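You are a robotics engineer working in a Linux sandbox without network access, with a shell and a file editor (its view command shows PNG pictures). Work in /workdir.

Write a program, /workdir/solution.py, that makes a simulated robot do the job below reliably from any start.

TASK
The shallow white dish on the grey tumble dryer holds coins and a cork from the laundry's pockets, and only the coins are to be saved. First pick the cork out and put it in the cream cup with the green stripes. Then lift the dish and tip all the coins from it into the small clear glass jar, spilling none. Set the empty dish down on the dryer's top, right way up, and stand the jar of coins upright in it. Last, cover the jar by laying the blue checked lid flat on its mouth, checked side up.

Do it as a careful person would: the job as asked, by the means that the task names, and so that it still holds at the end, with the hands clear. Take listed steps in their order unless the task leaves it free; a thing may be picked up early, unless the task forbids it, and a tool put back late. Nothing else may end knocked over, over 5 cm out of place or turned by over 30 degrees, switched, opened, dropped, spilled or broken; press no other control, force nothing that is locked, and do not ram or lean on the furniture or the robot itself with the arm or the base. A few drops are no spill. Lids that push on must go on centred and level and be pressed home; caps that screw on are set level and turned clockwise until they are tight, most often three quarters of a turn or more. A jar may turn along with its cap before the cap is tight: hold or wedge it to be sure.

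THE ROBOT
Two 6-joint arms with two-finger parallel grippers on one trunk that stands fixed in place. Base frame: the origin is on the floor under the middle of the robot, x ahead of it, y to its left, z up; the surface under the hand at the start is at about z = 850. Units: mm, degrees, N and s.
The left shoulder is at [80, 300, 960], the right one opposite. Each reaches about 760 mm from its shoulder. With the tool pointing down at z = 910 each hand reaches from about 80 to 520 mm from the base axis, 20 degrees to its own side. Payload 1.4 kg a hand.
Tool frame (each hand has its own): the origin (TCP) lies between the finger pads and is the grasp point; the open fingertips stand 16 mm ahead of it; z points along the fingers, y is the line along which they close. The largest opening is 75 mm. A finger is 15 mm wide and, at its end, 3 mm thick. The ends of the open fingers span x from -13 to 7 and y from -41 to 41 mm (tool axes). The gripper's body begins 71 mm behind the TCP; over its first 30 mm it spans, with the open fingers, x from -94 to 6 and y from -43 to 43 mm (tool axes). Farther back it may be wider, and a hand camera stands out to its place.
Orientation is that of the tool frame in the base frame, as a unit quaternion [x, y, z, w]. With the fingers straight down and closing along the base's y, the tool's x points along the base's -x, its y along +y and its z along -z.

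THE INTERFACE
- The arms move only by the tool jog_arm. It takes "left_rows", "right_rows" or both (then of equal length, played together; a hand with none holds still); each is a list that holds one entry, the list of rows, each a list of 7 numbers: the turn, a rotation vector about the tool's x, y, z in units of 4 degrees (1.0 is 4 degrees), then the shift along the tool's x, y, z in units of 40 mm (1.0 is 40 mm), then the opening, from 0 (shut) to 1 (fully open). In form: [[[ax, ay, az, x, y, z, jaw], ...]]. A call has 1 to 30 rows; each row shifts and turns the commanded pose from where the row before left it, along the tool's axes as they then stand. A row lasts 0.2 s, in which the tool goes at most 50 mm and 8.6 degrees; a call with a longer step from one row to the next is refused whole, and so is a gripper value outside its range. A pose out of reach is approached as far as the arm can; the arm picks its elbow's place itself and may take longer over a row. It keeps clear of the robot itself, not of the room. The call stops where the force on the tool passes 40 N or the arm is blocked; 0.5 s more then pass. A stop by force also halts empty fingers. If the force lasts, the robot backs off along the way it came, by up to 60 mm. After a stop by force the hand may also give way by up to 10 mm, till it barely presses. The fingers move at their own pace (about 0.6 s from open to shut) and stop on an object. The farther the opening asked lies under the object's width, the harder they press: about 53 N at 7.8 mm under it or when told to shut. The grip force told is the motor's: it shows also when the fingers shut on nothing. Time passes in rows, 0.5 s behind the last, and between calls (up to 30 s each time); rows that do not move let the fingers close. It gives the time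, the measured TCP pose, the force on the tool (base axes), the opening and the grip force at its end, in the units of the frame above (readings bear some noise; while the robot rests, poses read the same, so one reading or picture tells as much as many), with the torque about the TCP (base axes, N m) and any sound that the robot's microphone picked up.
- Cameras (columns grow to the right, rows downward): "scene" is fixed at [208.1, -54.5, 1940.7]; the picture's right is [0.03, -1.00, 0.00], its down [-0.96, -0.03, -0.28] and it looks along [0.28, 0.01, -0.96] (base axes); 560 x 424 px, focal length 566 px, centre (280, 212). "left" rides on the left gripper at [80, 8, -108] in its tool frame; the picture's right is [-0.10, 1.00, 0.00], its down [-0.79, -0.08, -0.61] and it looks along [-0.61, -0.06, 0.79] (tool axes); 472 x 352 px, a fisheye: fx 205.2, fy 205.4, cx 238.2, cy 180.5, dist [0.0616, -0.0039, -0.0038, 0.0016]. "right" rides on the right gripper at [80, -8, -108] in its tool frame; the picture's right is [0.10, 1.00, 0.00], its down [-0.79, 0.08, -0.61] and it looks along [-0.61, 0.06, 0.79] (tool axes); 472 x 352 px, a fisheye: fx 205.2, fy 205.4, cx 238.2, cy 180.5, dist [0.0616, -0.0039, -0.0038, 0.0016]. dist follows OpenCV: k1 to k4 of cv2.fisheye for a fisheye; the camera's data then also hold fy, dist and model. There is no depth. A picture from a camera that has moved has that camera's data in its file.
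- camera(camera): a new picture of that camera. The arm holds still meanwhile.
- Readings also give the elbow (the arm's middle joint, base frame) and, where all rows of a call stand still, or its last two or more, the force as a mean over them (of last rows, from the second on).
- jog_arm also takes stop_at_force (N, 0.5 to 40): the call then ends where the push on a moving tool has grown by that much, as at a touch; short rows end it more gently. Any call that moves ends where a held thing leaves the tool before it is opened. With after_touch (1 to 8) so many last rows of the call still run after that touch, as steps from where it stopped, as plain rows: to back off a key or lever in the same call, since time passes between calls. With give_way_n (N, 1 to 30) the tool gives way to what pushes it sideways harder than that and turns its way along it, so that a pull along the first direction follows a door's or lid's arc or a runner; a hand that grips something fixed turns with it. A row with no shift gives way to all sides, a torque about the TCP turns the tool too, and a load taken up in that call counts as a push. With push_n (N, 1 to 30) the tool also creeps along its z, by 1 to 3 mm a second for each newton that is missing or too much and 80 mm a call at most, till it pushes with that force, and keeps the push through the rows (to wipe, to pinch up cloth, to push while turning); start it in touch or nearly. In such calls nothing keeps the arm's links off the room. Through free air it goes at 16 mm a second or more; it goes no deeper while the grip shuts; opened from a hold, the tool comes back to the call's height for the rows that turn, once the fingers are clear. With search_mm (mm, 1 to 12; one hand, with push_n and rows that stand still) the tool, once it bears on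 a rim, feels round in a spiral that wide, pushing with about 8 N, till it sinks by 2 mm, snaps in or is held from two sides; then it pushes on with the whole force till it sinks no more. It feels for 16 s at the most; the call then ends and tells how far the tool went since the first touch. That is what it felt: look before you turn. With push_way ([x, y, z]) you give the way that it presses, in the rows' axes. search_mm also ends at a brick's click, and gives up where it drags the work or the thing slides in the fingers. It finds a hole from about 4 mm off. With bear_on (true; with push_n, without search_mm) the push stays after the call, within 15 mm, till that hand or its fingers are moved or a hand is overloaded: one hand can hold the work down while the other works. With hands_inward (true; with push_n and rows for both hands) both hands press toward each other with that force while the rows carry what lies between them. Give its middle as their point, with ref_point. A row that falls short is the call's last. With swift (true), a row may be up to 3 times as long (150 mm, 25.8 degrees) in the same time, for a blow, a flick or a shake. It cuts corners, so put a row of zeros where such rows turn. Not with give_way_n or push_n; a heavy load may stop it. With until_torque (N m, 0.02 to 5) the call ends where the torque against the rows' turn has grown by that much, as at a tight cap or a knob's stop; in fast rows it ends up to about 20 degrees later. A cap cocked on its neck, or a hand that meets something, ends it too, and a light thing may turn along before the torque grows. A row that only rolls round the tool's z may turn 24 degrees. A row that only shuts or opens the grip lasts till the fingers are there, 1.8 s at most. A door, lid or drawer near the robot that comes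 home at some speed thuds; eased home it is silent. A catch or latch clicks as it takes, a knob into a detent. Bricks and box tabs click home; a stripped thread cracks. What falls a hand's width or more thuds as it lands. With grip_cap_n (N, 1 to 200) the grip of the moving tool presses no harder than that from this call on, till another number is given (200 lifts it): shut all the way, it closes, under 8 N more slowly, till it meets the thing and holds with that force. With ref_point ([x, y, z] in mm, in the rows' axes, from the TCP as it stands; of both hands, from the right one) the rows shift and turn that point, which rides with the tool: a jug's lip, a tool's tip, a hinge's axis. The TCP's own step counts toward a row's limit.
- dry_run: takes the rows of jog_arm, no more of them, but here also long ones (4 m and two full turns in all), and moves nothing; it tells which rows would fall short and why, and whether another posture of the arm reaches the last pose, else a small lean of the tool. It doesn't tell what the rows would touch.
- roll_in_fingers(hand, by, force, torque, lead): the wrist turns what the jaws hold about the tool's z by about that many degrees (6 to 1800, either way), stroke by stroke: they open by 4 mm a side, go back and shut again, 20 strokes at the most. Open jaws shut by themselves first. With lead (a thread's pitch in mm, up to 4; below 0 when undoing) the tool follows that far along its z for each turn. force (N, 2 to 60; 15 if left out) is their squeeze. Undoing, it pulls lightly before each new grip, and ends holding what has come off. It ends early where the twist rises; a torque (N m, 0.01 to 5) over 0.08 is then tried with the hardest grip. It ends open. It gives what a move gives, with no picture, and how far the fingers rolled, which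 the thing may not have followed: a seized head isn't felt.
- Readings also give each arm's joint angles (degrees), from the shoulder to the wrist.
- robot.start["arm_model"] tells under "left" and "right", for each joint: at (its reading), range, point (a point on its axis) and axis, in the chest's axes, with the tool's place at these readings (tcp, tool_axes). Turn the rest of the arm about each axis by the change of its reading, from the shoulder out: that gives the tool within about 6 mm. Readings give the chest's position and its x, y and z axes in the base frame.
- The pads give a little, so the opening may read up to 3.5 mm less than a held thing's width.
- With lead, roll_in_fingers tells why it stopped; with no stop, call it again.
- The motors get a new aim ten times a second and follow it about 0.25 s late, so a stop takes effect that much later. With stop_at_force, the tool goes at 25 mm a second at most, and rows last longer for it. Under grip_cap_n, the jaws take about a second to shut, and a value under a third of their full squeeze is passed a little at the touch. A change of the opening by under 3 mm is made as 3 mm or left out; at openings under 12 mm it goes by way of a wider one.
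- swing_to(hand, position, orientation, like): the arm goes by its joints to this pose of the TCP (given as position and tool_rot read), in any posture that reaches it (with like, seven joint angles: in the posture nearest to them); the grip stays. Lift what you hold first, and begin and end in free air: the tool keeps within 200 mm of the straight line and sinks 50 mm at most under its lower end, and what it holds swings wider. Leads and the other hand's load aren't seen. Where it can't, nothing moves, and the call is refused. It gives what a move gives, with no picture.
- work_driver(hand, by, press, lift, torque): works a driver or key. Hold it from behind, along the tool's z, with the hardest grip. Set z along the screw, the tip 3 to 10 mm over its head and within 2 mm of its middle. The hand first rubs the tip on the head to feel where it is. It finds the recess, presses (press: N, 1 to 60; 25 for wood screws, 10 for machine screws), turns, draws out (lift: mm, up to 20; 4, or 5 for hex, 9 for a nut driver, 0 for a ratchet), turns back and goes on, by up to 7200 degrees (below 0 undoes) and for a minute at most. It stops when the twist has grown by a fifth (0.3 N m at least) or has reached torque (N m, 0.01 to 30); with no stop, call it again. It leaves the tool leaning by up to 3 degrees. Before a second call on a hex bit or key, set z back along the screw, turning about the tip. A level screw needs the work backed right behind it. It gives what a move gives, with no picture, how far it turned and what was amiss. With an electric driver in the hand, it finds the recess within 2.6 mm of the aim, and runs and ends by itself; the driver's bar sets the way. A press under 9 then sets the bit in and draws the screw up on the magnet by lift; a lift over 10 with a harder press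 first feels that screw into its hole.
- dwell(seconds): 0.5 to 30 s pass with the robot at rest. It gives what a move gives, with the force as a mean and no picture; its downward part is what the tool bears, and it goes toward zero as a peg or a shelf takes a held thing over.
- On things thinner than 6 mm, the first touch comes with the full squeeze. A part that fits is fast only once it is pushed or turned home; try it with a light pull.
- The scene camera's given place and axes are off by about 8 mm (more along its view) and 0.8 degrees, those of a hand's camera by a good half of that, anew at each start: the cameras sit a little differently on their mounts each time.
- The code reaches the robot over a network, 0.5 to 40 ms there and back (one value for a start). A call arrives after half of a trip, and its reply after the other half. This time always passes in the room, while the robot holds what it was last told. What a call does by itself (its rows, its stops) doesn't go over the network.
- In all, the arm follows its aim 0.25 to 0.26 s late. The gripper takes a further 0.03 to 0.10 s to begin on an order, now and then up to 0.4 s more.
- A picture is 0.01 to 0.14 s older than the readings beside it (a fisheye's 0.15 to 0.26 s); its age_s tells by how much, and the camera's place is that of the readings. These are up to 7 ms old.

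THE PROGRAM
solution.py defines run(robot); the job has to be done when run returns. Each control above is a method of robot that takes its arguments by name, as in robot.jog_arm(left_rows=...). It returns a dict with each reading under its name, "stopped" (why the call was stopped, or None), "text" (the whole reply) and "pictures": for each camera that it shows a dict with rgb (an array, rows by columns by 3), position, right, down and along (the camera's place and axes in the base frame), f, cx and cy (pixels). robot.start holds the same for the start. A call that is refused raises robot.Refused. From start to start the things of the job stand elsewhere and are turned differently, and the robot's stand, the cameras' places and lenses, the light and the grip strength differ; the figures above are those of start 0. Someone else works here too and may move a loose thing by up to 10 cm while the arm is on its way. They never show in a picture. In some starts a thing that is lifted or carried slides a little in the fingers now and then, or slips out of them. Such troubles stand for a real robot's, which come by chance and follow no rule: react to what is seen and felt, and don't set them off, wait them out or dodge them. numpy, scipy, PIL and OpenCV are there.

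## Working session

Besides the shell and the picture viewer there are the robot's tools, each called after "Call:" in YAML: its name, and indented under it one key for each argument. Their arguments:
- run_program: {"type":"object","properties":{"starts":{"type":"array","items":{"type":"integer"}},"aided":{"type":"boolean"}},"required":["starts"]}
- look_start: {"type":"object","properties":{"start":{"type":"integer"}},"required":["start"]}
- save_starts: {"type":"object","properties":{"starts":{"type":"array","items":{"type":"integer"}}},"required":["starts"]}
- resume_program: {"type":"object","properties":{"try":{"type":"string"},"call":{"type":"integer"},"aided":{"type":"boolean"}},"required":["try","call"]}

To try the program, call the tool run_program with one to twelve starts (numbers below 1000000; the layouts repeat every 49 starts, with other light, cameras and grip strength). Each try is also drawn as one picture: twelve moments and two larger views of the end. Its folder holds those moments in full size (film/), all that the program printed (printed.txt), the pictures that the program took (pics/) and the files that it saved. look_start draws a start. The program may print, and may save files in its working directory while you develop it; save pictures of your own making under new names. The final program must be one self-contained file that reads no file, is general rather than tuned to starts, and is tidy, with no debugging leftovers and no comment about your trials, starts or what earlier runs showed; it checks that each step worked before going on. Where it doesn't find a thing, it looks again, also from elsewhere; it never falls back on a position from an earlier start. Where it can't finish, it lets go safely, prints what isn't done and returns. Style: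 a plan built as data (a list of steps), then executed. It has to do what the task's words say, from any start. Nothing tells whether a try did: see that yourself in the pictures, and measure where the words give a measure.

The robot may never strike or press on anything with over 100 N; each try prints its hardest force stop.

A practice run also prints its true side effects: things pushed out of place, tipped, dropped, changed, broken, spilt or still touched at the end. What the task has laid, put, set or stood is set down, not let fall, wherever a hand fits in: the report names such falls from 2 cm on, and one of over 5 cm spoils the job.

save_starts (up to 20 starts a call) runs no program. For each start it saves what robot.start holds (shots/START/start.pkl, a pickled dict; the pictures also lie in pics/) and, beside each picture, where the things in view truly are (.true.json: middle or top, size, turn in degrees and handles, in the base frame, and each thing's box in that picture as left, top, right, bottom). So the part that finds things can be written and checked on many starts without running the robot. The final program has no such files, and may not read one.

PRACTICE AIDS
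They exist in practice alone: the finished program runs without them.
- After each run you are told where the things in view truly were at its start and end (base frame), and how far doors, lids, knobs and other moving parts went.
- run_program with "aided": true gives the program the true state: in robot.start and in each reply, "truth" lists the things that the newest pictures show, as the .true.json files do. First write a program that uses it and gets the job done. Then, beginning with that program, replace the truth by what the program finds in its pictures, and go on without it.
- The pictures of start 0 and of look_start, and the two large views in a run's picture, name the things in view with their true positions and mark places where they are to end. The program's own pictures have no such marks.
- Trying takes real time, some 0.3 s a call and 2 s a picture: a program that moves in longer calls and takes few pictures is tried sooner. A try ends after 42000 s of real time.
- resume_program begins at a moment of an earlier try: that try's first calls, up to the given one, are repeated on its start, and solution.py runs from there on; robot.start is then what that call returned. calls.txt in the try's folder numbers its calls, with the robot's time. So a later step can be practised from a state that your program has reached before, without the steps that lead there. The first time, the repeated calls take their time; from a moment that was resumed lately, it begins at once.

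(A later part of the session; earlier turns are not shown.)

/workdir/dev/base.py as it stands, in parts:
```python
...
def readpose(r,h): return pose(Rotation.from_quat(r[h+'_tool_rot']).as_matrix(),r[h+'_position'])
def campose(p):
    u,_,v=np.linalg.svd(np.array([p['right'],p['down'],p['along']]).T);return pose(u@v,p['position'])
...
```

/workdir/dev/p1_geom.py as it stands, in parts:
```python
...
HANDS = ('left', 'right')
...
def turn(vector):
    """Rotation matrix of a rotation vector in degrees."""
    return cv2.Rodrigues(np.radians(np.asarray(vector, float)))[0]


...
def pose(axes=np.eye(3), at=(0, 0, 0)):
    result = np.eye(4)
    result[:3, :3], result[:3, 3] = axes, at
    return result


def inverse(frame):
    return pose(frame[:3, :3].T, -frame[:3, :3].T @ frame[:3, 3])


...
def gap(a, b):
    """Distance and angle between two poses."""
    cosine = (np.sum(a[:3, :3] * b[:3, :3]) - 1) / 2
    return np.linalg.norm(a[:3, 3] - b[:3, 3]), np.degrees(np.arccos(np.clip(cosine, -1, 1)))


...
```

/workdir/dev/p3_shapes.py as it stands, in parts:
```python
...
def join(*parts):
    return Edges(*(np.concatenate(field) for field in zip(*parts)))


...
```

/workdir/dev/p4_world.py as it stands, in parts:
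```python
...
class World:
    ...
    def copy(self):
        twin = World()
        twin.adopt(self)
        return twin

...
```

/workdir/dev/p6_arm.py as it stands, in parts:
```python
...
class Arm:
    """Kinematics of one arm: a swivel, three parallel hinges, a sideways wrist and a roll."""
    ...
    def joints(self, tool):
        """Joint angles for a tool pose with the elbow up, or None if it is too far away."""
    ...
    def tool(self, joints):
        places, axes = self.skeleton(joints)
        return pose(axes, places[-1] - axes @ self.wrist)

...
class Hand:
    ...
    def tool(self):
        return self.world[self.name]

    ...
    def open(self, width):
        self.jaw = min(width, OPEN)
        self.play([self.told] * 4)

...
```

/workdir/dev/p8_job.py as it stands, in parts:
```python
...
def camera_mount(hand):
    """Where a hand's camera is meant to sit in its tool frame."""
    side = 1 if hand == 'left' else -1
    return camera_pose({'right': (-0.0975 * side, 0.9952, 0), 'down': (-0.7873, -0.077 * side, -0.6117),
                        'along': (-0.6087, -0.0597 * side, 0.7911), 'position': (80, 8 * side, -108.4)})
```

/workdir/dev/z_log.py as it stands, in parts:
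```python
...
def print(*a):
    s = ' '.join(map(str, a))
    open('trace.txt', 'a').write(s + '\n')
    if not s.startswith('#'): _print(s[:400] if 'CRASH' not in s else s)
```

View /tmp/m.png

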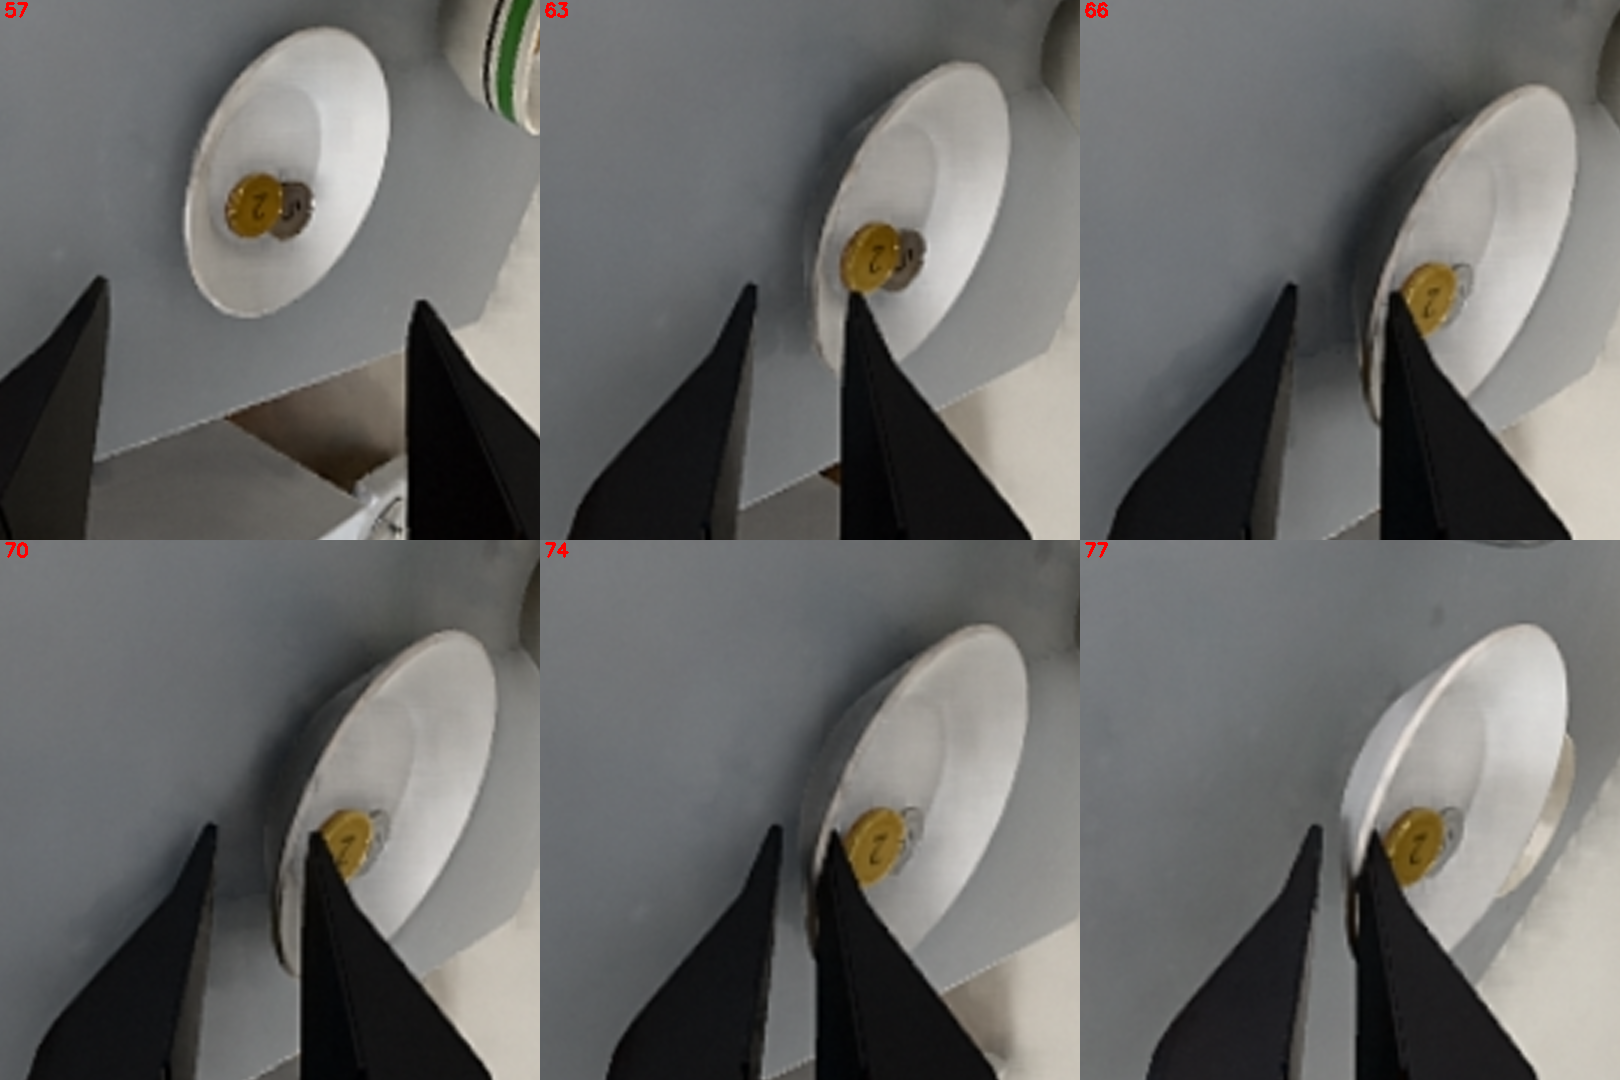

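```bash
cd /workdir && cat > dev/jl.py <<'E'
exec(open('/workdir/dev/base.py').read())
run_=glob.glob(f'/workdir/runs/{sys.argv[1]}*')[0]
start,L=pickle.load(open(run_+'/log.pkl','rb'))
a,b=int(sys.argv[2]),int(sys.argv[3])
told={h:readpose(start,h) for h in HANDS}
A={h:Arm(start['arm_model'][h],start['chest position']) for h in HANDS}
f=lambda v:' '.join(f'{x:5.1f}' for x in v)
last={h:told[h] for h in HANDS}
for e in L:
    if e['kind']=='jog':
        h=e['hand'];r=e['reply'];t0=told[h].copy()
        for row in (e['rows'] or [[]])[0]:
            told[h]=told[h]@pose(turn(np.array(row[:3])*4),np.array(row[3:6])*40)
        rd=readpose(r,h)
        if a<=e['n']<=b:
            J=A[h].joints
            print(f"{e['n']:3d} {r['time_s']:5.1f} dcmd",f(J(told[h])-J(t0)),'| dq',f(J(rd)-J(last[h])),'| lag',f(J(rd)-J(told[h])))
        last[h]=rd
        if r['stopped'] or gap(rd,told[h])[0]>30: told[h]=rd
    elif a<=e['n']<=b:
        for c,p in zip(e['cams'],e['pics']):
            if c!='scene':
                rd=campose(p)@inverse(camera_mount(c));print('    look drift',(rd[:3,3]-last[c][:3,3]).round(1),f(A[c].joints(rd)-A[c].joints(last[c])))
E
python3 dev/jl.py 006 10 53; python3 dev/jl.py 006 73 111; python3 - <<'E'
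exec(open('/workdir/dev/base.py').read())
start,L=pickle.load(open('/workdir/runs/006_start4/log.pkl','rb'))
for e in L:
    if e['kind']=='look' and e['n'] in (63,66,70,74):
        print(e['n'],[(t['centre'],t['tilt']) for t in e['truth'] if t['name']=='trinket dish'])
E
```

```text
 10  18.3 dcmd  52.6  32.7 -29.0  -5.0  24.1 -39.6 | dq  52.6  32.4 -29.2  -4.3  23.8 -39.1 | lag  -0.0  -0.6   0.3   0.3  -0.5   0.6
    look drift [-0.2  0.7  0. ]   0.0  -0.1   0.2  -0.2   0.1   0.0
 12  19.8 dcmd  -0.1   0.3  -0.1  -0.5   1.0  -3.4 | dq  -0.1   0.3  -0.2  -0.3   1.2  -3.9 | lag  -0.0  -0.6   0.3   0.5  -0.2   0.1
 13  20.5 dcmd  -0.0   0.1   0.0  -0.3   0.1  -0.7 | dq  -0.1   0.1  -0.0  -0.6   0.3  -0.7 | lag  -0.1  -0.6   0.2   0.2  -0.1   0.0
 14  22.1 dcmd   0.1   0.9   7.4  -8.0  -0.1  -0.3 | dq   0.1   0.8   6.9  -8.0  -0.2  -0.0 | lag  -0.1  -0.7  -0.3   0.2  -0.2   0.3
 15  22.8 dcmd  -0.0  -0.0   0.4  -0.0   0.0  -0.2 | dq   0.1   0.1   0.2   0.3   0.1  -0.1 | lag   0.0  -0.5  -0.4   0.5  -0.1   0.3
    look drift [-0.2 -0.   0.1]  -0.0  -0.2   0.3  -0.3   0.1   0.0
 17  24.5 dcmd  -0.2   1.2   3.1  -4.1   0.0  -0.1 | dq  -0.1   0.9   3.1  -4.0  -0.0  -0.2 | lag   0.1  -0.9  -0.5   0.6  -0.2   0.2
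 18  25.2 dcmd  -0.0   0.2   0.1  -0.1   0.0   0.1 | dq  -0.1   0.1   0.3  -0.4   0.0  -0.0 | lag  -0.0  -1.0  -0.2   0.4  -0.1   0.1
    look drift [-0.3  1.   0.5]   0.1  -0.1   0.1  -0.1   0.0   0.1
 20  26.5 dcmd  -0.1   0.1  -0.1   0.1  -0.0   0.1 | dq   0.0   0.6  -0.1   0.3  -0.0  -0.0 | lag   0.1  -0.5  -0.3   0.5  -0.1  -0.1
 21  27.2 dcmd  -0.1  -0.3   0.1  -0.1  -0.0   0.1 | dq   0.0   0.1  -0.1  -0.1  -0.1   0.3 | lag   0.3  -0.1  -0.5   0.5  -0.3   0.1
 22  28.0 dcmd  -0.1  -0.4   0.1  -0.0   0.1  -0.1 | dq  -0.3  -0.2   0.3  -0.2   0.4  -0.1 | lag   0.1   0.2  -0.4   0.3   0.0   0.1
 23  28.7 dcmd   0.1  -0.3  -0.1   0.1  -0.2  -0.0 | dq   0.0  -0.0   0.2  -0.2  -0.1  -0.2 | lag   0.0   0.4  -0.1   0.0   0.1  -0.0
 24  32.0 dcmd   0.0   0.0   0.0   0.0   0.0   0.0 | dq  -0.0   0.0   0.0   0.1  -0.1   0.0 | lag   0.0   0.4  -0.1   0.1   0.1  -0.0
 25  33.6 dcmd   0.0  -1.1  -4.0   5.1   0.0   0.0 | dq   0.0  -0.7  -3.2   4.7  -0.0   0.1 | lag   0.0   0.8   0.7  -0.3   0.0   0.0
    look drift [-0.1  1.1  0.2]   0.1  -0.2   0.3  -0.3   0.0   0.1
 27  38.1 dcmd   9.2  24.8 -49.0   5.1 -24.8  40.0 | dq   8.9  23.8 -50.2   6.0 -24.6  39.8 | lag  -0.2  -0.2  -0.5   0.5   0.3  -0.1
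    look drift [-0.3  0.7  0.4]   0.0  -0.5   1.0  -0.7   0.1   0.0
 30  40.5 dcmd   0.3   6.0  -5.4   4.5  -0.1   0.7 | dq   0.2   6.2  -5.6   4.5   0.1   0.5 | lag  -0.4  -0.0  -0.7   0.6   0.5  -0.4
 31  41.2 dcmd   0.1  -0.3   0.4  -0.1  -0.2   0.1 | dq   0.1   0.1  -0.2   0.1  -0.0   0.0 | lag  -0.4   0.3  -1.3   0.8   0.6  -0.4
    look drift [-0.2  0.8  0.4]   0.1  -0.4   0.8  -0.5  -0.1   0.1
 33  42.4 dcmd   0.1  -0.5   0.8  -0.3  -0.1   0.2 | dq   0.2  -0.4   2.2  -1.2  -0.5   0.4 | lag  -0.3   0.4   0.1  -0.0   0.2  -0.2
 34  43.1 dcmd  -0.1  -0.2  -0.7   0.5   0.3  -0.1 | dq   0.1  -1.6   2.1  -1.1   0.1   0.1 | lag  -0.2  -1.0   3.0  -1.5   0.1   0.0
 35  43.9 dcmd  -0.1   1.1  -2.7   1.5   0.2  -0.2 | dq  -0.0   0.4  -1.6   0.7   0.1  -0.2 | lag  -0.1  -1.8   4.1  -2.4   0.0   0.1
 36  44.7 dcmd  -0.1   0.8  -1.5   1.0   0.1  -0.1 | dq  -0.0   0.3  -1.6   1.3   0.1  -0.1 | lag  -0.1  -2.3   3.9  -2.0  -0.1  -0.0
 37  46.8 dcmd  -0.1  -4.1  16.5 -11.9   0.1   0.0 | dq  -0.1  -1.5  13.1 -10.1   0.1   0.0 | lag  -0.1   0.4   0.5  -0.3  -0.0  -0.0
 38  47.8 dcmd   0.0  -1.6   1.2  -0.6  -0.0  -0.0 | dq   0.1  -0.1  -0.7   0.8  -0.1   0.0 | lag  -0.1   1.9  -1.4   1.1  -0.1   0.0
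 39  48.5 dcmd  -0.0  -1.0   1.2  -0.9   0.1  -0.0 | dq  -0.0  -1.9   1.9  -1.4   0.1   0.1 | lag  -0.0   1.0  -0.7   0.7  -0.1   0.1
 40  49.5 dcmd  -0.0   0.3   0.1  -0.1  -0.0  -0.1 | dq  -0.1  -0.2   0.9  -0.7   0.1  -0.2 | lag  -0.1   0.5   0.2   0.1   0.0  -0.0
 41  50.5 dcmd   0.0   0.4  -0.6   0.4  -0.1   0.1 | dq   0.1  -0.2   1.0  -0.5  -0.1  -0.0 | lag  -0.0  -0.1   1.8  -0.8  -0.0  -0.1
 42  51.2 dcmd  -0.0   0.6  -1.4   0.8  -0.0   0.1 | dq  -0.1   0.4  -1.9   1.0   0.1  -0.0 | lag  -0.1  -0.4   1.2  -0.6   0.1  -0.2
    look drift [-0.   0.9  0.6]   0.1  -0.3   0.5  -0.5   0.0   0.0
 44  52.3 dcmd  -0.2   0.7  -0.9   0.6   0.1   0.0 | dq  -0.1   0.3  -1.4   1.1   0.2  -0.0 | lag   0.0  -0.7   0.7  -0.1   0.2  -0.2
 45  53.0 dcmd  -0.1   0.5   0.1  -0.1  -0.0   0.0 | dq  -0.0   0.3  -0.1  -0.0  -0.3   0.1 | lag   0.1  -0.9   0.4   0.0  -0.0  -0.1
 46  53.8 dcmd  -0.1   0.3   0.2  -0.1   0.1  -0.0 | dq  -0.1   0.6  -0.2   0.2   0.2   0.0 | lag  -0.0  -0.6  -0.0   0.3   0.1  -0.1
    look drift [0.1 0.8 0.6]   0.1   0.0  -0.2   0.0  -0.0   0.0
 48  54.9 dcmd  -0.0  -0.3   1.6  -1.3  -0.0  -0.0 | dq  -0.1   0.0   0.6  -0.6   0.0  -0.1 | lag  -0.0  -0.2  -1.1   1.0   0.1  -0.1
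 49  55.6 dcmd   0.0  -0.3   1.2  -0.8  -0.1  -0.0 | dq   0.1   0.2   1.0  -0.8  -0.1  -0.0 | lag   0.0   0.3  -1.2   1.0   0.1  -0.1
 50  56.3 dcmd  -0.1  -0.5   0.5  -0.3   0.0   0.0 | dq  -0.1  -0.4   1.7  -1.4   0.1  -0.0 | lag  -0.1   0.5  -0.0  -0.1   0.1  -0.1
    look drift [-0.3  0.8  0.1]   0.1  -0.3   0.7  -0.6  -0.0   0.1
 52  58.3 dcmd   0.0   0.0   0.0   0.0   0.0   0.0 | dq   0.0   0.0  -0.4   0.3  -0.0   0.0 | lag  -0.0   0.5  -0.4   0.2   0.1  -0.1
 53  60.2 dcmd  -0.0  -4.7  -0.4   0.2   0.1  -0.1 | dq  -0.0  -4.2  -0.5   0.2   0.1  -0.1 | lag  -0.0   1.0  -0.5   0.2   0.1  -0.1
 73  80.4 dcmd  -0.0  -4.3  -2.2   6.5   0.0  -0.0 | dq  -0.1  -2.9  -1.5   8.1   0.1  -0.2 | lag  -0.6   0.9   1.1   0.9   0.7  -0.2
    look drift [0.2 0.6 0. ]   0.2   0.0  -0.0  -0.0  -0.2   0.1
 75  83.9 dcmd  -7.0   7.3 -26.1  29.0  28.1 -29.8 | dq  -6.4   6.2 -26.4  29.0  26.0 -29.7 | lag   0.0  -0.1   0.8   0.9  -1.4  -0.1
    look drift [0.1 0.7 0.3]   0.1  -0.1   0.1  -0.2   0.0   0.1
 78  86.7 dcmd   9.6  -4.2  -0.9   1.5 -12.1  -2.4 | dq   8.9  -3.1  -0.6   1.7 -10.5  -2.7 | lag  -0.7   1.0   1.0   1.1   0.2  -0.3
 79  87.4 dcmd   0.6  -0.6  -0.3  -0.0  -1.1   0.3 | dq   0.8  -0.6  -0.3   0.1  -1.2   0.1 | lag  -0.5   1.0   1.1   1.2  -0.0  -0.5
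 80  88.2 dcmd   0.1  -0.3  -0.1  -0.1  -0.2   0.3 | dq   0.0  -0.2  -0.3   0.3  -0.1   0.0 | lag  -0.6   1.1   0.9   1.6   0.0  -0.8
    look drift [0.2 0.8 0.2]   0.1  -0.0   0.1  -0.2  -0.1   0.1
 83  89.8 dcmd   0.7  -1.2   1.8  -1.9  -1.4   2.3 | dq   0.8  -1.6   1.2  -1.9  -1.6   2.2 | lag  -0.5   0.7   0.3   1.6  -0.2  -0.8
 84  90.6 dcmd   0.1  -0.1   0.9  -0.6  -0.2   0.8 | dq   0.1  -0.0   0.9  -0.4  -0.1   1.2 | lag  -0.5   0.8   0.2   1.8  -0.0  -0.4
    look drift [-0.   0.5 -0. ]   0.1  -0.0   0.1  -0.2   0.0   0.0
 87  92.2 dcmd   0.6  -0.8   1.4  -1.3  -1.3   1.4 | dq   0.6  -0.5   1.5  -1.5  -1.2   1.1 | lag  -0.5   1.0   0.4   1.6   0.1  -0.7
 88  95.6 dcmd   6.1  -2.0  -2.0   3.7 -14.6  -3.4 | dq   6.2  -2.2  -1.2   2.9 -14.6  -2.8 | lag  -0.4   0.8   1.2   0.8   0.1  -0.0
 89  96.3 dcmd  -0.1   0.1  -0.5   0.5   0.1  -0.3 | dq   0.0  -0.0  -0.0   0.0   0.0  -0.1 | lag  -0.3   0.7   1.6   0.4   0.0   0.2
 90  97.0 dcmd  -0.1   0.1  -0.5   0.4   0.1  -0.2 | dq  -0.1   0.1  -1.1   1.3  -0.1  -0.3 | lag  -0.4   0.6   1.0   1.3  -0.2   0.1
 91  97.8 dcmd   0.0   0.1   0.3  -0.5   0.2  -0.0 | dq   0.1  -0.0   0.1  -0.1   0.2  -0.2 | lag  -0.3   0.5   0.8   1.7  -0.2  -0.2
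 92  98.5 dcmd  -0.0   0.1   0.2  -0.4   0.1   0.2 | dq  -0.0  -0.0   0.1  -0.2  -0.0  -0.1 | lag  -0.2   0.4   0.6   1.9  -0.3  -0.4
    look drift [0.2 0.9 0.6]   0.1  -0.0  -0.0  -0.1  -0.1   0.2
 95 100.3 dcmd  -0.6   0.7  -0.8   0.8   1.2  -0.5 | dq  -0.3   0.0  -0.0  -0.0   0.8  -0.0 | lag  -0.0  -0.2   1.4   1.1  -0.6   0.1
 96 101.0 dcmd  -0.3   0.6  -0.8   0.8   0.6  -0.5 | dq  -0.4   0.6  -1.1   1.0   0.7  -0.7 | lag  -0.1  -0.2   1.1   1.3  -0.5  -0.1
 97 101.8 dcmd  -0.1   0.2  -0.0   0.1   0.1  -0.0 | dq   0.0   0.0   0.1  -0.1   0.0   0.0 | lag  -0.0  -0.4   1.2   1.2  -0.5  -0.1
 98 102.5 dcmd  -0.1   0.2  -0.1   0.1   0.1  -0.0 | dq  -0.1   0.4  -0.2   0.3   0.2  -0.2 | lag  -0.0  -0.1   1.1   1.3  -0.4  -0.3
    look drift [0.2 0.2 0.6]   0.0  -0.1  -0.0  -0.0  -0.0   0.0
101 104.2 dcmd   0.3  -0.8   1.3  -1.4  -1.1   1.6 | dq   0.1  -0.0   0.4  -0.8  -0.6   1.3 | lag  -0.3   0.6   0.2   1.9   0.1  -0.7
102 104.9 dcmd   0.3  -0.8   1.0  -0.8  -0.7   0.7 | dq   0.2  -0.6   0.9  -0.7  -0.9   0.7 | lag  -0.3   0.8   0.0   2.0   0.0  -0.7
103 105.7 dcmd   0.1  -0.4   0.4  -0.3  -0.1   0.2 | dq  -0.0  -0.2   0.4  -0.3  -0.0   0.3 | lag  -0.5   1.0   0.1   2.1   0.1  -0.5
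104 106.4 dcmd   0.1  -0.2   0.1  -0.1  -0.1  -0.0 | dq   0.1  -0.1   0.0  -0.1  -0.2  -0.0 | lag  -0.5   1.1  -0.1   2.1   0.1  -0.6
    look drift [-0.1  0.5  0.6]   0.1  -0.1   0.0  -0.1  -0.1   0.1
107 108.1 dcmd   0.1  -0.1  -0.0   0.1   0.2  -0.2 | dq   0.1  -0.3   0.6  -0.7   0.0  -0.1 | lag  -0.5   0.8   0.6   1.4  -0.1  -0.4
108 108.8 dcmd   0.0   0.2  -0.5   0.5   0.2  -0.2 | dq   0.0   0.1  -0.2   0.5  -0.1  -0.0 | lag  -0.5   0.7   0.9   1.3  -0.3  -0.2
109 109.7 dcmd   0.0   0.1  -0.4   0.2   0.2  -0.2 | dq   0.0  -0.1  -0.2   0.2   0.3  -0.4 | lag  -0.5   0.5   1.0   1.3  -0.3  -0.4
    look drift [-0.2  1.3  0.5]   0.2  -0.0  -0.0  -0.1  -0.1   0.1
63 [([517.0, -170.0, 862.0], 0)]
66 [([522.0, -168.0, 862.0], 0)]
70 [([522.0, -168.0, 862.0], 0)]
74 [([511.0, -170.0, 864.0], 4)]
```

```bash
cd /workdir && cat > dev/jl.py <<'E'
exec(open('/workdir/dev/base.py').read())
run_=glob.glob(f'/workdir/runs/{sys.argv[1]}*')[0]
start,L=pickle.load(open(run_+'/log.pkl','rb'))
a,b=int(sys.argv[2]),int(sys.argv[3])
told={h:readpose(start,h) for h in HANDS}
A={h:Arm(start['arm_model'][h],start['chest position']) for h in HANDS}
f=lambda v:' '.join(f'{x:5.1f}' for x in v)
Q=lambda r,h:np.delete(r[h+'_joint angles'],2)*[1,1,1,1,1,1]
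last={h:Q(start,h) for h in HANDS}
for e in L:
    if e['kind']=='jog':
        h=e['hand'];r=e['reply'];t0=told[h].copy()
        for row in (e['rows'] or [[]])[0]:
            told[h]=told[h]@pose(turn(np.array(row[:3])*4),np.array(row[3:6])*40)
        rd=readpose(r,h);q=Q(r,h)
        if a<=e['n']<=b:
            J=A[h].joints
            print(f"{e['n']:3d} dcmd",f(J(told[h])-J(t0)),'| dq',f(q-last[h]),'| q-ik',f(q-J(rd)),'|',f(rd[:3,3]-told[h][:3,3]))
        last[h]=q
        if r['stopped'] or gap(rd,told[h])[0]>30: told[h]=rd
E
python3 dev/jl.py 006 10 53; python3 - <<'E'
import pickle
start,L=pickle.load(open('/workdir/runs/006_start4/log.pkl','rb'))
print([e['reply'] for e in L if e['n']==34]); print(start['arm_model']['right'])
E
```

```text
 10 dcmd  52.6  32.7 -29.0  -5.0  24.1 -39.6 | dq  52.5  32.3 -29.0  -4.3 -23.9 -39.0 | q-ik  -0.1   0.0   0.1  -0.0 -47.3  -0.0 |  -2.2  -1.5   2.7
 12 dcmd  -0.1   0.3  -0.1  -0.5   1.0  -3.4 | dq  -0.1   0.3  -0.2  -0.3  -1.1  -3.8 | q-ik  -0.0  -0.0   0.0  -0.0 -49.6   0.0 |  -2.7  -1.4   2.8
 13 dcmd  -0.0   0.1   0.0  -0.3   0.1  -0.7 | dq  -0.1   0.2  -0.1  -0.5  -0.2  -0.8 | q-ik  -0.0   0.1  -0.1   0.1 -50.1  -0.1 |  -1.2  -1.5   3.4
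 14 dcmd   0.1   0.9   7.4  -8.0  -0.1  -0.3 | dq   0.1   0.7   7.0  -8.3   0.0   0.0 | q-ik  -0.0  -0.1   0.1  -0.2 -49.9  -0.0 |   1.2  -0.9   6.5
 15 dcmd  -0.0  -0.0   0.4  -0.0   0.0  -0.2 | dq   0.1   0.2   0.2   0.4   0.0  -0.2 | q-ik  -0.0   0.0   0.0  -0.0 -50.0  -0.1 |   0.4   0.0   5.9
 17 dcmd  -0.2   1.2   3.1  -4.1   0.0  -0.1 | dq  -0.1   0.9   3.1  -4.0   0.0  -0.1 | q-ik   0.0   0.0   0.1  -0.0 -50.0   0.0 |   0.7   0.3   8.7
 18 dcmd  -0.0   0.2   0.1  -0.1   0.0   0.1 | dq  -0.1   0.1   0.2  -0.3   0.0  -0.1 | q-ik   0.0   0.1  -0.1   0.0 -50.0  -0.1 |   1.0  -0.4   8.8
 20 dcmd  -0.1   0.1  -0.1   0.1  -0.0   0.1 | dq   0.0   0.6   0.0   0.2   0.0   0.1 | q-ik   0.0   0.0   0.1  -0.0 -50.0   0.1 |  -0.1   0.5   4.7
 21 dcmd  -0.1  -0.3   0.1  -0.1  -0.0   0.1 | dq  -0.1  -0.1   0.0  -0.2   0.1   0.2 | q-ik  -0.1  -0.1   0.2  -0.1 -49.8  -0.0 |   0.0   1.5   2.5
 22 dcmd  -0.1  -0.4   0.1  -0.0   0.1  -0.1 | dq  -0.2   0.0   0.0  -0.2  -0.4  -0.1 | q-ik   0.0   0.0  -0.1  -0.1 -50.5  -0.0 |  -0.0   0.9   0.3
 23 dcmd   0.1  -0.3  -0.1   0.1  -0.2  -0.0 | dq   0.0   0.0   0.2  -0.1   0.2   0.0 | q-ik   0.0   0.0  -0.0  -0.0 -50.3   0.1 |  -0.1   0.6  -2.6
 24 dcmd   0.0   0.0   0.0   0.0   0.0   0.0 | dq   0.0   0.0   0.1   0.1   0.0  -0.1 | q-ik   0.0   0.0   0.1  -0.0 -50.2   0.0 |  -0.5   0.3  -3.1
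 25 dcmd   0.0  -1.1  -4.0   5.1   0.0   0.0 | dq   0.0  -0.7  -3.2   4.6   0.0   0.0 | q-ik  -0.0   0.0   0.0  -0.1 -50.2  -0.1 |  -2.7  -0.0 -10.3
 27 dcmd   9.2  24.8 -49.0   5.1 -24.8  40.0 | dq   8.9  23.5 -49.7   5.8  24.5  39.8 | q-ik  -0.0  -0.2   0.6  -0.3  -1.1  -0.0 |   0.0  -2.1   4.8
 30 dcmd   0.3   6.0  -5.4   4.5  -0.1   0.7 | dq   0.2   6.5  -6.3   4.9   0.0   0.6 | q-ik   0.0   0.1  -0.2   0.1  -1.3   0.1 |   0.9  -2.9   3.7
 31 dcmd   0.1  -0.3   0.4  -0.1  -0.2   0.1 | dq   0.1   0.0   0.0   0.0   0.1   0.0 | q-ik   0.1   0.0  -0.0  -0.0  -1.1   0.0 |   1.3  -3.1   3.2
 33 dcmd   0.1  -0.5   0.8  -0.3  -0.1   0.2 | dq   0.1  -0.5   2.4  -1.3   0.3   0.4 | q-ik  -0.0  -0.0   0.1  -0.1  -0.3  -0.0 |   0.7  -2.9  -4.7
 34 dcmd  -0.1  -0.2  -0.7   0.5   0.3  -0.1 | dq   0.1  -1.5   2.0  -0.9   0.0   0.1 | q-ik  -0.0   0.0  -0.0   0.0  -0.4   0.0 |  -0.8  -2.3  -5.4
 35 dcmd  -0.1   1.1  -2.7   1.5   0.2  -0.2 | dq  -0.1   0.3  -1.4   0.5  -0.2  -0.2 | q-ik  -0.1  -0.0   0.2  -0.1  -0.8  -0.0 |  -0.2  -1.5  -2.3
 36 dcmd  -0.1   0.8  -1.5   1.0   0.1  -0.1 | dq   0.0   0.5  -2.2   1.6   0.0  -0.1 | q-ik  -0.1   0.1  -0.3   0.2  -0.8   0.0 |  -0.7  -1.2   3.4
 37 dcmd  -0.1  -4.1  16.5 -11.9   0.1   0.0 | dq  -0.1  -1.5  13.2 -10.1  -0.1   0.0 | q-ik  -0.0   0.1  -0.2   0.2  -1.0  -0.0 |  -0.5  -1.3  -6.7
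 38 dcmd   0.0  -1.6   1.2  -0.6  -0.0  -0.0 | dq   0.1  -0.4   0.1   0.2   0.1   0.1 | q-ik   0.0  -0.2   0.6  -0.4  -0.8   0.1 |  -0.9  -1.4 -13.1
 39 dcmd  -0.0  -1.0   1.2  -0.9   0.1  -0.0 | dq   0.0  -1.8   1.5  -1.1  -0.1   0.0 | q-ik   0.0  -0.1   0.2  -0.1  -1.0   0.0 |  -0.7  -0.9  -6.9
 40 dcmd  -0.0   0.3   0.1  -0.1  -0.0  -0.1 | dq  -0.1  -0.1   0.7  -0.5  -0.2  -0.2 | q-ik  -0.0   0.0  -0.0   0.1  -1.3  -0.0 |  -0.7  -1.3  -6.0
 41 dcmd   0.0   0.4  -0.6   0.4  -0.1   0.1 | dq   0.1  -0.1   0.8  -0.4   0.1   0.0 | q-ik  -0.0   0.1  -0.2   0.1  -1.1  -0.0 |  -2.5  -1.2  -8.4
 42 dcmd  -0.0   0.6  -1.4   0.8  -0.0   0.1 | dq  -0.1   0.1  -1.2   0.5  -0.1   0.0 | q-ik  -0.0  -0.2   0.5  -0.4  -1.3  -0.0 |  -1.3  -1.1  -3.1
 44 dcmd  -0.2   0.7  -0.9   0.6   0.1   0.0 | dq  -0.1   0.6  -2.0   1.5  -0.1   0.0 | q-ik  -0.0   0.1  -0.1   0.0  -1.6   0.0 |  -1.1  -0.0   3.7
 45 dcmd  -0.1   0.5   0.1  -0.1  -0.0   0.0 | dq  -0.1   0.3  -0.1   0.0   0.2   0.1 | q-ik  -0.1   0.1  -0.0   0.0  -1.1  -0.0 |  -0.6   0.2   7.1
 46 dcmd  -0.1   0.3   0.2  -0.1   0.1  -0.0 | dq  -0.1   0.7  -0.5   0.4  -0.2   0.0 | q-ik  -0.1   0.2  -0.3   0.2  -1.6  -0.0 |  -0.5  -0.0   5.6
 48 dcmd  -0.0  -0.3   1.6  -1.3  -0.0  -0.0 | dq   0.0   0.0   0.8  -0.8   0.0   0.0 | q-ik   0.0   0.1  -0.1   0.1  -1.6   0.0 |   0.2  -0.1   6.9
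 49 dcmd   0.0  -0.3   1.2  -0.8  -0.1  -0.0 | dq   0.1  -0.1   1.5  -1.2   0.1   0.0 | q-ik   0.0  -0.2   0.4  -0.3  -1.4   0.0 |  -0.1   0.6   2.3
 50 dcmd  -0.1  -0.5   0.5  -0.3   0.0   0.0 | dq  -0.2  -0.3   1.6  -1.3  -0.1   0.0 | q-ik  -0.1  -0.1   0.3  -0.2  -1.6   0.0 |   0.0  -0.3  -4.8
 52 dcmd   0.0   0.0   0.0   0.0   0.0   0.0 | dq   0.1   0.1  -0.4   0.4   0.0   0.0 | q-ik   0.0  -0.1   0.2  -0.2  -1.6   0.0 |  -0.1  -0.1  -3.4
 53 dcmd  -0.0  -4.7  -0.4   0.2   0.1  -0.1 | dq   0.0  -4.1  -0.7   0.4   0.0   0.0 | q-ik   0.0   0.1   0.0  -0.0  -1.7   0.1 |   0.2   0.3  -8.0
[{'stopped': None, 'time_s': 43.1, 'left_position': [312.7, 513.7, 1001.0], 'left_tool_rot': [-0.332, 0.917, 0.075, 0.208], 'left_wrist_force': [0.2, -0.8, 0.4], 'left_moment': [0.04, -0.02, -0.01], 'left_grip_width': 74.9, 'left_grip_force': 0.1, 'left_joint angles': [-40.3, -1.1, 0.0, 101.9, 53.6, 89.8, -0.4], 'left_elbow': [71.9, 310.1, 1224.3], 'right_position': [637.6, -75.4, 933.3], 'right_tool_rot': [-0.2, 0.917, 0.057, 0.341], 'right_wrist_force': [-3.9, -2.3, -1.6], 'right_moment': [0.01, -0.03, 0.06], 'right_grip_width': 21.4, 'right_grip_force': 23.2, 'right_joint angles': [21.4, 61.5, 0.0, 28.8, 49.3, 89.8, -3.1], 'right_elbow': [295.0, -208.1, 1086.1], "right joints allow a turn about the tool's z of": [120.0, -110.0], 'chest position': [0.0, -0.1, 959.8], 'chest axes': [[1.0, 0.0, 0.0], [0.0, 1.0, 0.0], [0.0, 0.0, 1.0]], 'truth': [{'name': 'cork', 'centre': [643.0, -74.0, 921.0], 'size': [23.0, 23.0, 40.0], 'yaw': -128.0, 'tilt': 5, 'foot_top_z': [899.0, 942.0]}, {'name': 'rinsed cider cup', 'centre': [655.0, -72.0, 879.0], 'size': [118.0, 94.0, 59.0], 'yaw': 17.0, 'tilt': 0, 'foot_top_z': [850.0, 909.0]}, {'name': 'trinket dish', 'centre': [517.0, -170.0, 862.0], 'size':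 [110.0, 110.0, 24.0], 'yaw': -90.0, 'tilt': 0, 'foot_top_z': [850.0, 874.0]}, {'name': 'yoghurt jar', 'centre': [478.0, -25.0, 884.0], 'size': [54.0, 54.0, 68.0], 'yaw': 180.0, 'tilt': 0, 'foot_top_z': [850.0, 918.0]}, {'name': 'coin', 'centre': [511.0, -184.0, 863.0], 'size': [24.0, 24.0, 2.0], 'yaw': -170.0, 'tilt': 6, 'foot_top_z': [860.0, 865.0]}, {'name': 'coin', 'centre': [533.0, -186.0, 861.0], 'size': [24.0, 24.0, 2.0], 'yaw': -51.0, 'tilt': 10, 'foot_top_z': [857.0, 865.0]}, {'name': 'tumble dryer top', 'top': [635.0, 0.0, 850.0], 'size': [580.0, 550.0], 'yaw': -90.0}, {'name': 'spare jam lid', 'centre': [502.0, 118.0, 855.0], 'size': [66.0, 63.0, 10.0], 'yaw': 35.0, 'tilt': 0, 'foot_top_z': [850.0, 860.0]}, {'name': 'washing machine power button', 'centre': [354.0, 500.0, 760.0], 'handles': [[352.0, 500.0, 760.0]], 'moves': 'slides', 'axis': [1.0, 0.0, 0.0], 'now': -0.0, 'shut_open': [0.0, 2.0]}, {'name': 'washing machine start button', 'centre': [354.0, 395.0, 760.0], 'handles': [[352.0, 395.0, 760.0]], 'moves': 'slides', 'axis': [1.0, 0.0, 0.0], 'now': -0.0, 'shut_open': [0.0, 2.0]}, {'name': 'washing machine program dial', 'centre': [346.0, 655.0, 776.0], 'handles': [[344.0, 655.0, 776.0]], 'moves': 'turns', 'axis': [1.0, 0.0, 0.0], 'pivot': [356.0, 655.0, 776.0], 'now': 0.0, 'shut_open': [0.0, 315.0]}, {'name': 'tumble dryer program dial', 'centre': [336.0, 5.0, 776.0], 'handles': [[334.0, 5.0, 776.0]], 'moves': 'turns', 'axis': [1.0, 0.0, 0.0], 'pivot': [346.0, 5.0, 776.0], 'now': 0.0, 'shut_open': [0.0, 315.0]}, {'name': 'guest towel', 'centre': [620.0, 650.0, 861.0], 'corners': [[831.0, 526.0, 859.0], [836.0, 774.0, 866.0], [404.0, 776.0, 853.0], [408.0, 527.0, 853.0]], 'top_z': 878.0, 'own_corners': [[404.0, 776.0, 853.0], [405.0, 768.0, 859.0], [402.0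, 763.0, 864.0], [420.0, 770.0, 870.0]], 'lies_open': 0.26}, {'name': 'tumble dryer water tank', 'centre': [418.0, 188.0, 768.0], 'handles': [[322.0, 190.0, 751.0]], 'moves': 'slides', 'axis': [-1.0, 0.0, 0.0], 'now': 0.0, 'shut_open': [0.0, 200.0]}], 'pictures': {}}]
{'at': [-0.15, 26.74, 0.0, 93.37, 59.83, 89.57, -0.24], 'range': [[-148.0, 173.0], [-88.0, 118.0], [0.0, 0.0], [2.0, 175.0], [-88.0, 88.0], [2.0, 178.0], [-118.0, 118.0]], 'point': [[60.0, -300.0, -40.9], [80.0, -300.0, 0.0], [80.0, -300.0, 0.0], [198.8, -300.3, 235.8], [440.8, -301.0, 164.8], [480.4, -301.1, 90.8], [440.9, -300.8, 55.5]], 'axis': [[0.0, 0.0, 1.0], [0.0027, 1.0, 0.0], [0.0, 0.0, 0.0], [0.0027, 1.0, 0.0], [0.0027, 1.0, 0.0], [-1.0, 0.0027, -0.001], [0.0011, 0.0075, -1.0]], 'slides': [False, False, False, False, False, False, False], 'tcp': [397.1, -299.9, -75.6], 'tool_axes': [[-1.0, -0.0016, -0.0011], [-0.0016, 1.0, 0.0075], [0.0011, 0.0075, -1.0]]}
```

```bash
cd /workdir && cat > dev/fric.py <<'E'
exec(open('/workdir/dev/base.py').read())
from scipy.optimize import least_squares
np.set_printoptions(suppress=True,precision=2,linewidth=200)
def load(name,a=0,b=9999):
    run_=glob.glob(f'/workdir/runs/{name}*')[0]
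    start,L=pickle.load(open(run_+'/log.pkl','rb'))
    told={h:readpose(start,h) for h in HANDS};last=dict(told)
    A={h:Arm(start['arm_model'][h],start['chest position']) for h in HANDS}
    D={h:[] for h in HANDS}
    for e in L:
        if e['kind']=='jog' and e['rows']:
            h=e['hand'];r=e['reply'];C=[A[h].joints(told[h])]
            for row in e['rows'][0]:
                told[h]=told[h]@pose(turn(np.array(row[:3])*4),np.array(row[3:6])*40);C.append(A[h].joints(told[h]))
            rd=readpose(r,h)
            if a<=e['n']<=b and all(c is not None for c in C) and A[h].joints(last[h]) is not None and A[h].joints(rd) is not None: D[h].append((e['n'],np.array(C),A[h].joints(last[h]),A[h].joints(rd),rd,e['where']))
            last[h]=rd
            if r['stopped'] or gap(rd,told[h])[0]>30: told[h]=rd
    return A,D
def sim(d,A,D):
    side=np.zeros(6);out=[]
    for n,C,q0,q1,rd,_ in D:
        bias=C[0]-q0-d*side;q=q0.copy()
        for c in C[1:]: q=np.clip(q,c-bias-d,c-bias+d)
        side=(C[-1]-bias-q)/d
        out.append(A.tool(q)[:3,3]-rd[:3,3])
    return np.array(out)
if __name__=='__main__':
    A,D=load('006',0,118)
    A=A['right'];D=D['right']
    r0=sim(np.full(6,1e-3),A,D);print('none',np.sqrt((r0**2).mean(0)),np.median(abs(r0),0))
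    f=least_squares(lambda d:sim(d,A,D).ravel(),[.2,.7,.5,.4,.25,.25],bounds=(.01,3),loss='soft_l1',diff_step=.05)
    r=sim(f.x,A,D);print(f.x,np.sqrt((r**2).mean(0)),np.median(abs(r),0))
    for d,a,b in zip(D,r0,r):
        if max(abs(a).max(),abs(b).max())>3: print(d[0],a.round(1),b.round(1))
E
python3 dev/fric.py
```

```text
none [1.54 0.71 4.35] [0.52 0.37 1.39]
[0.15 0.64 0.36 0.18 0.29 0.22] [1.38 0.75 2.79] [0.47 0.37 1.11]
5 [1.2 0.1 6.1] [0.5 0.1 1.1]
6 [-0.9 -0.2 -6.1] [ 0.4 -0.4 -2.4]
8 [ 1.2 -0.1  0.3] [0.2 2.3 3.6]
10 [ 1.9  0.8 -2.9] [ 1.5 -2.7 -3.6]
14 [-2.1 -0.6 -3.1] [ 1.2 -0.3  1. ]
20 [ 1.2 -0.9  4.1] [ 1.2 -0.5  3.9]
25 [2.3 0.3 7.2] [-0.1 -0.2  1.4]
27 [ -0.6   2.5 -17.4] [-1.   0.7 -4. ]
33 [ 0.7 -0.1  8. ] [ 0.5 -0.2  4.3]
34 [ 1.5 -0.6  0.7] [ 0.9 -0.8 -5.3]
35 [-0.3 -0.6 -3. ] [-0.3  0.2  7.4]
36 [ 0.7 -0.3 -5.6] [ 0.5  0.3 -5.6]
37 [-2.2 -0.6  9.4] [-2.5 -0.3  0. ]
38 [0.5 0.1 6.4] [ 0.6 -0.1  6.4]
39 [-0.1 -0.4 -6.1] [-0.1 -0.2 -6.1]
41 [ 1.8 -0.2  2.3] [ 1.6 -0.4  3.7]
42 [-1.2  0.  -5.2] [-1.1  0.3  0.2]
44 [-0.1 -1.1 -6.8] [-0.  -1.3 -6.8]
45 [-0.6 -0.2 -3.4] [-0.6 -0.1 -2.8]
49 [ 0.4 -0.7  4.6] [ 0.  -0.9  1.1]
50 [-0.   1.   7.1] [-0.6  0.9  1.8]
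53 [-0.1 -0.3  4.6] [-0.8 -0.7 -0.4]
56 [-0.5  0.4 -3.1] [1.8 0.6 0.7]
64 [2.8 0.5 0. ] [-2.1  0.7 -4.1]
73 [10.1  2.1 18.3] [ 9.7  2.  12.1]
75 [-3.3  0.1 -5.8] [-2.1  1.2  2.9]
78 [2.2 2.  8. ] [ 1.5  1.  -1.2]
83 [-2.3 -0.8 -6.1] [ 0.2 -0.2 -2. ]
```

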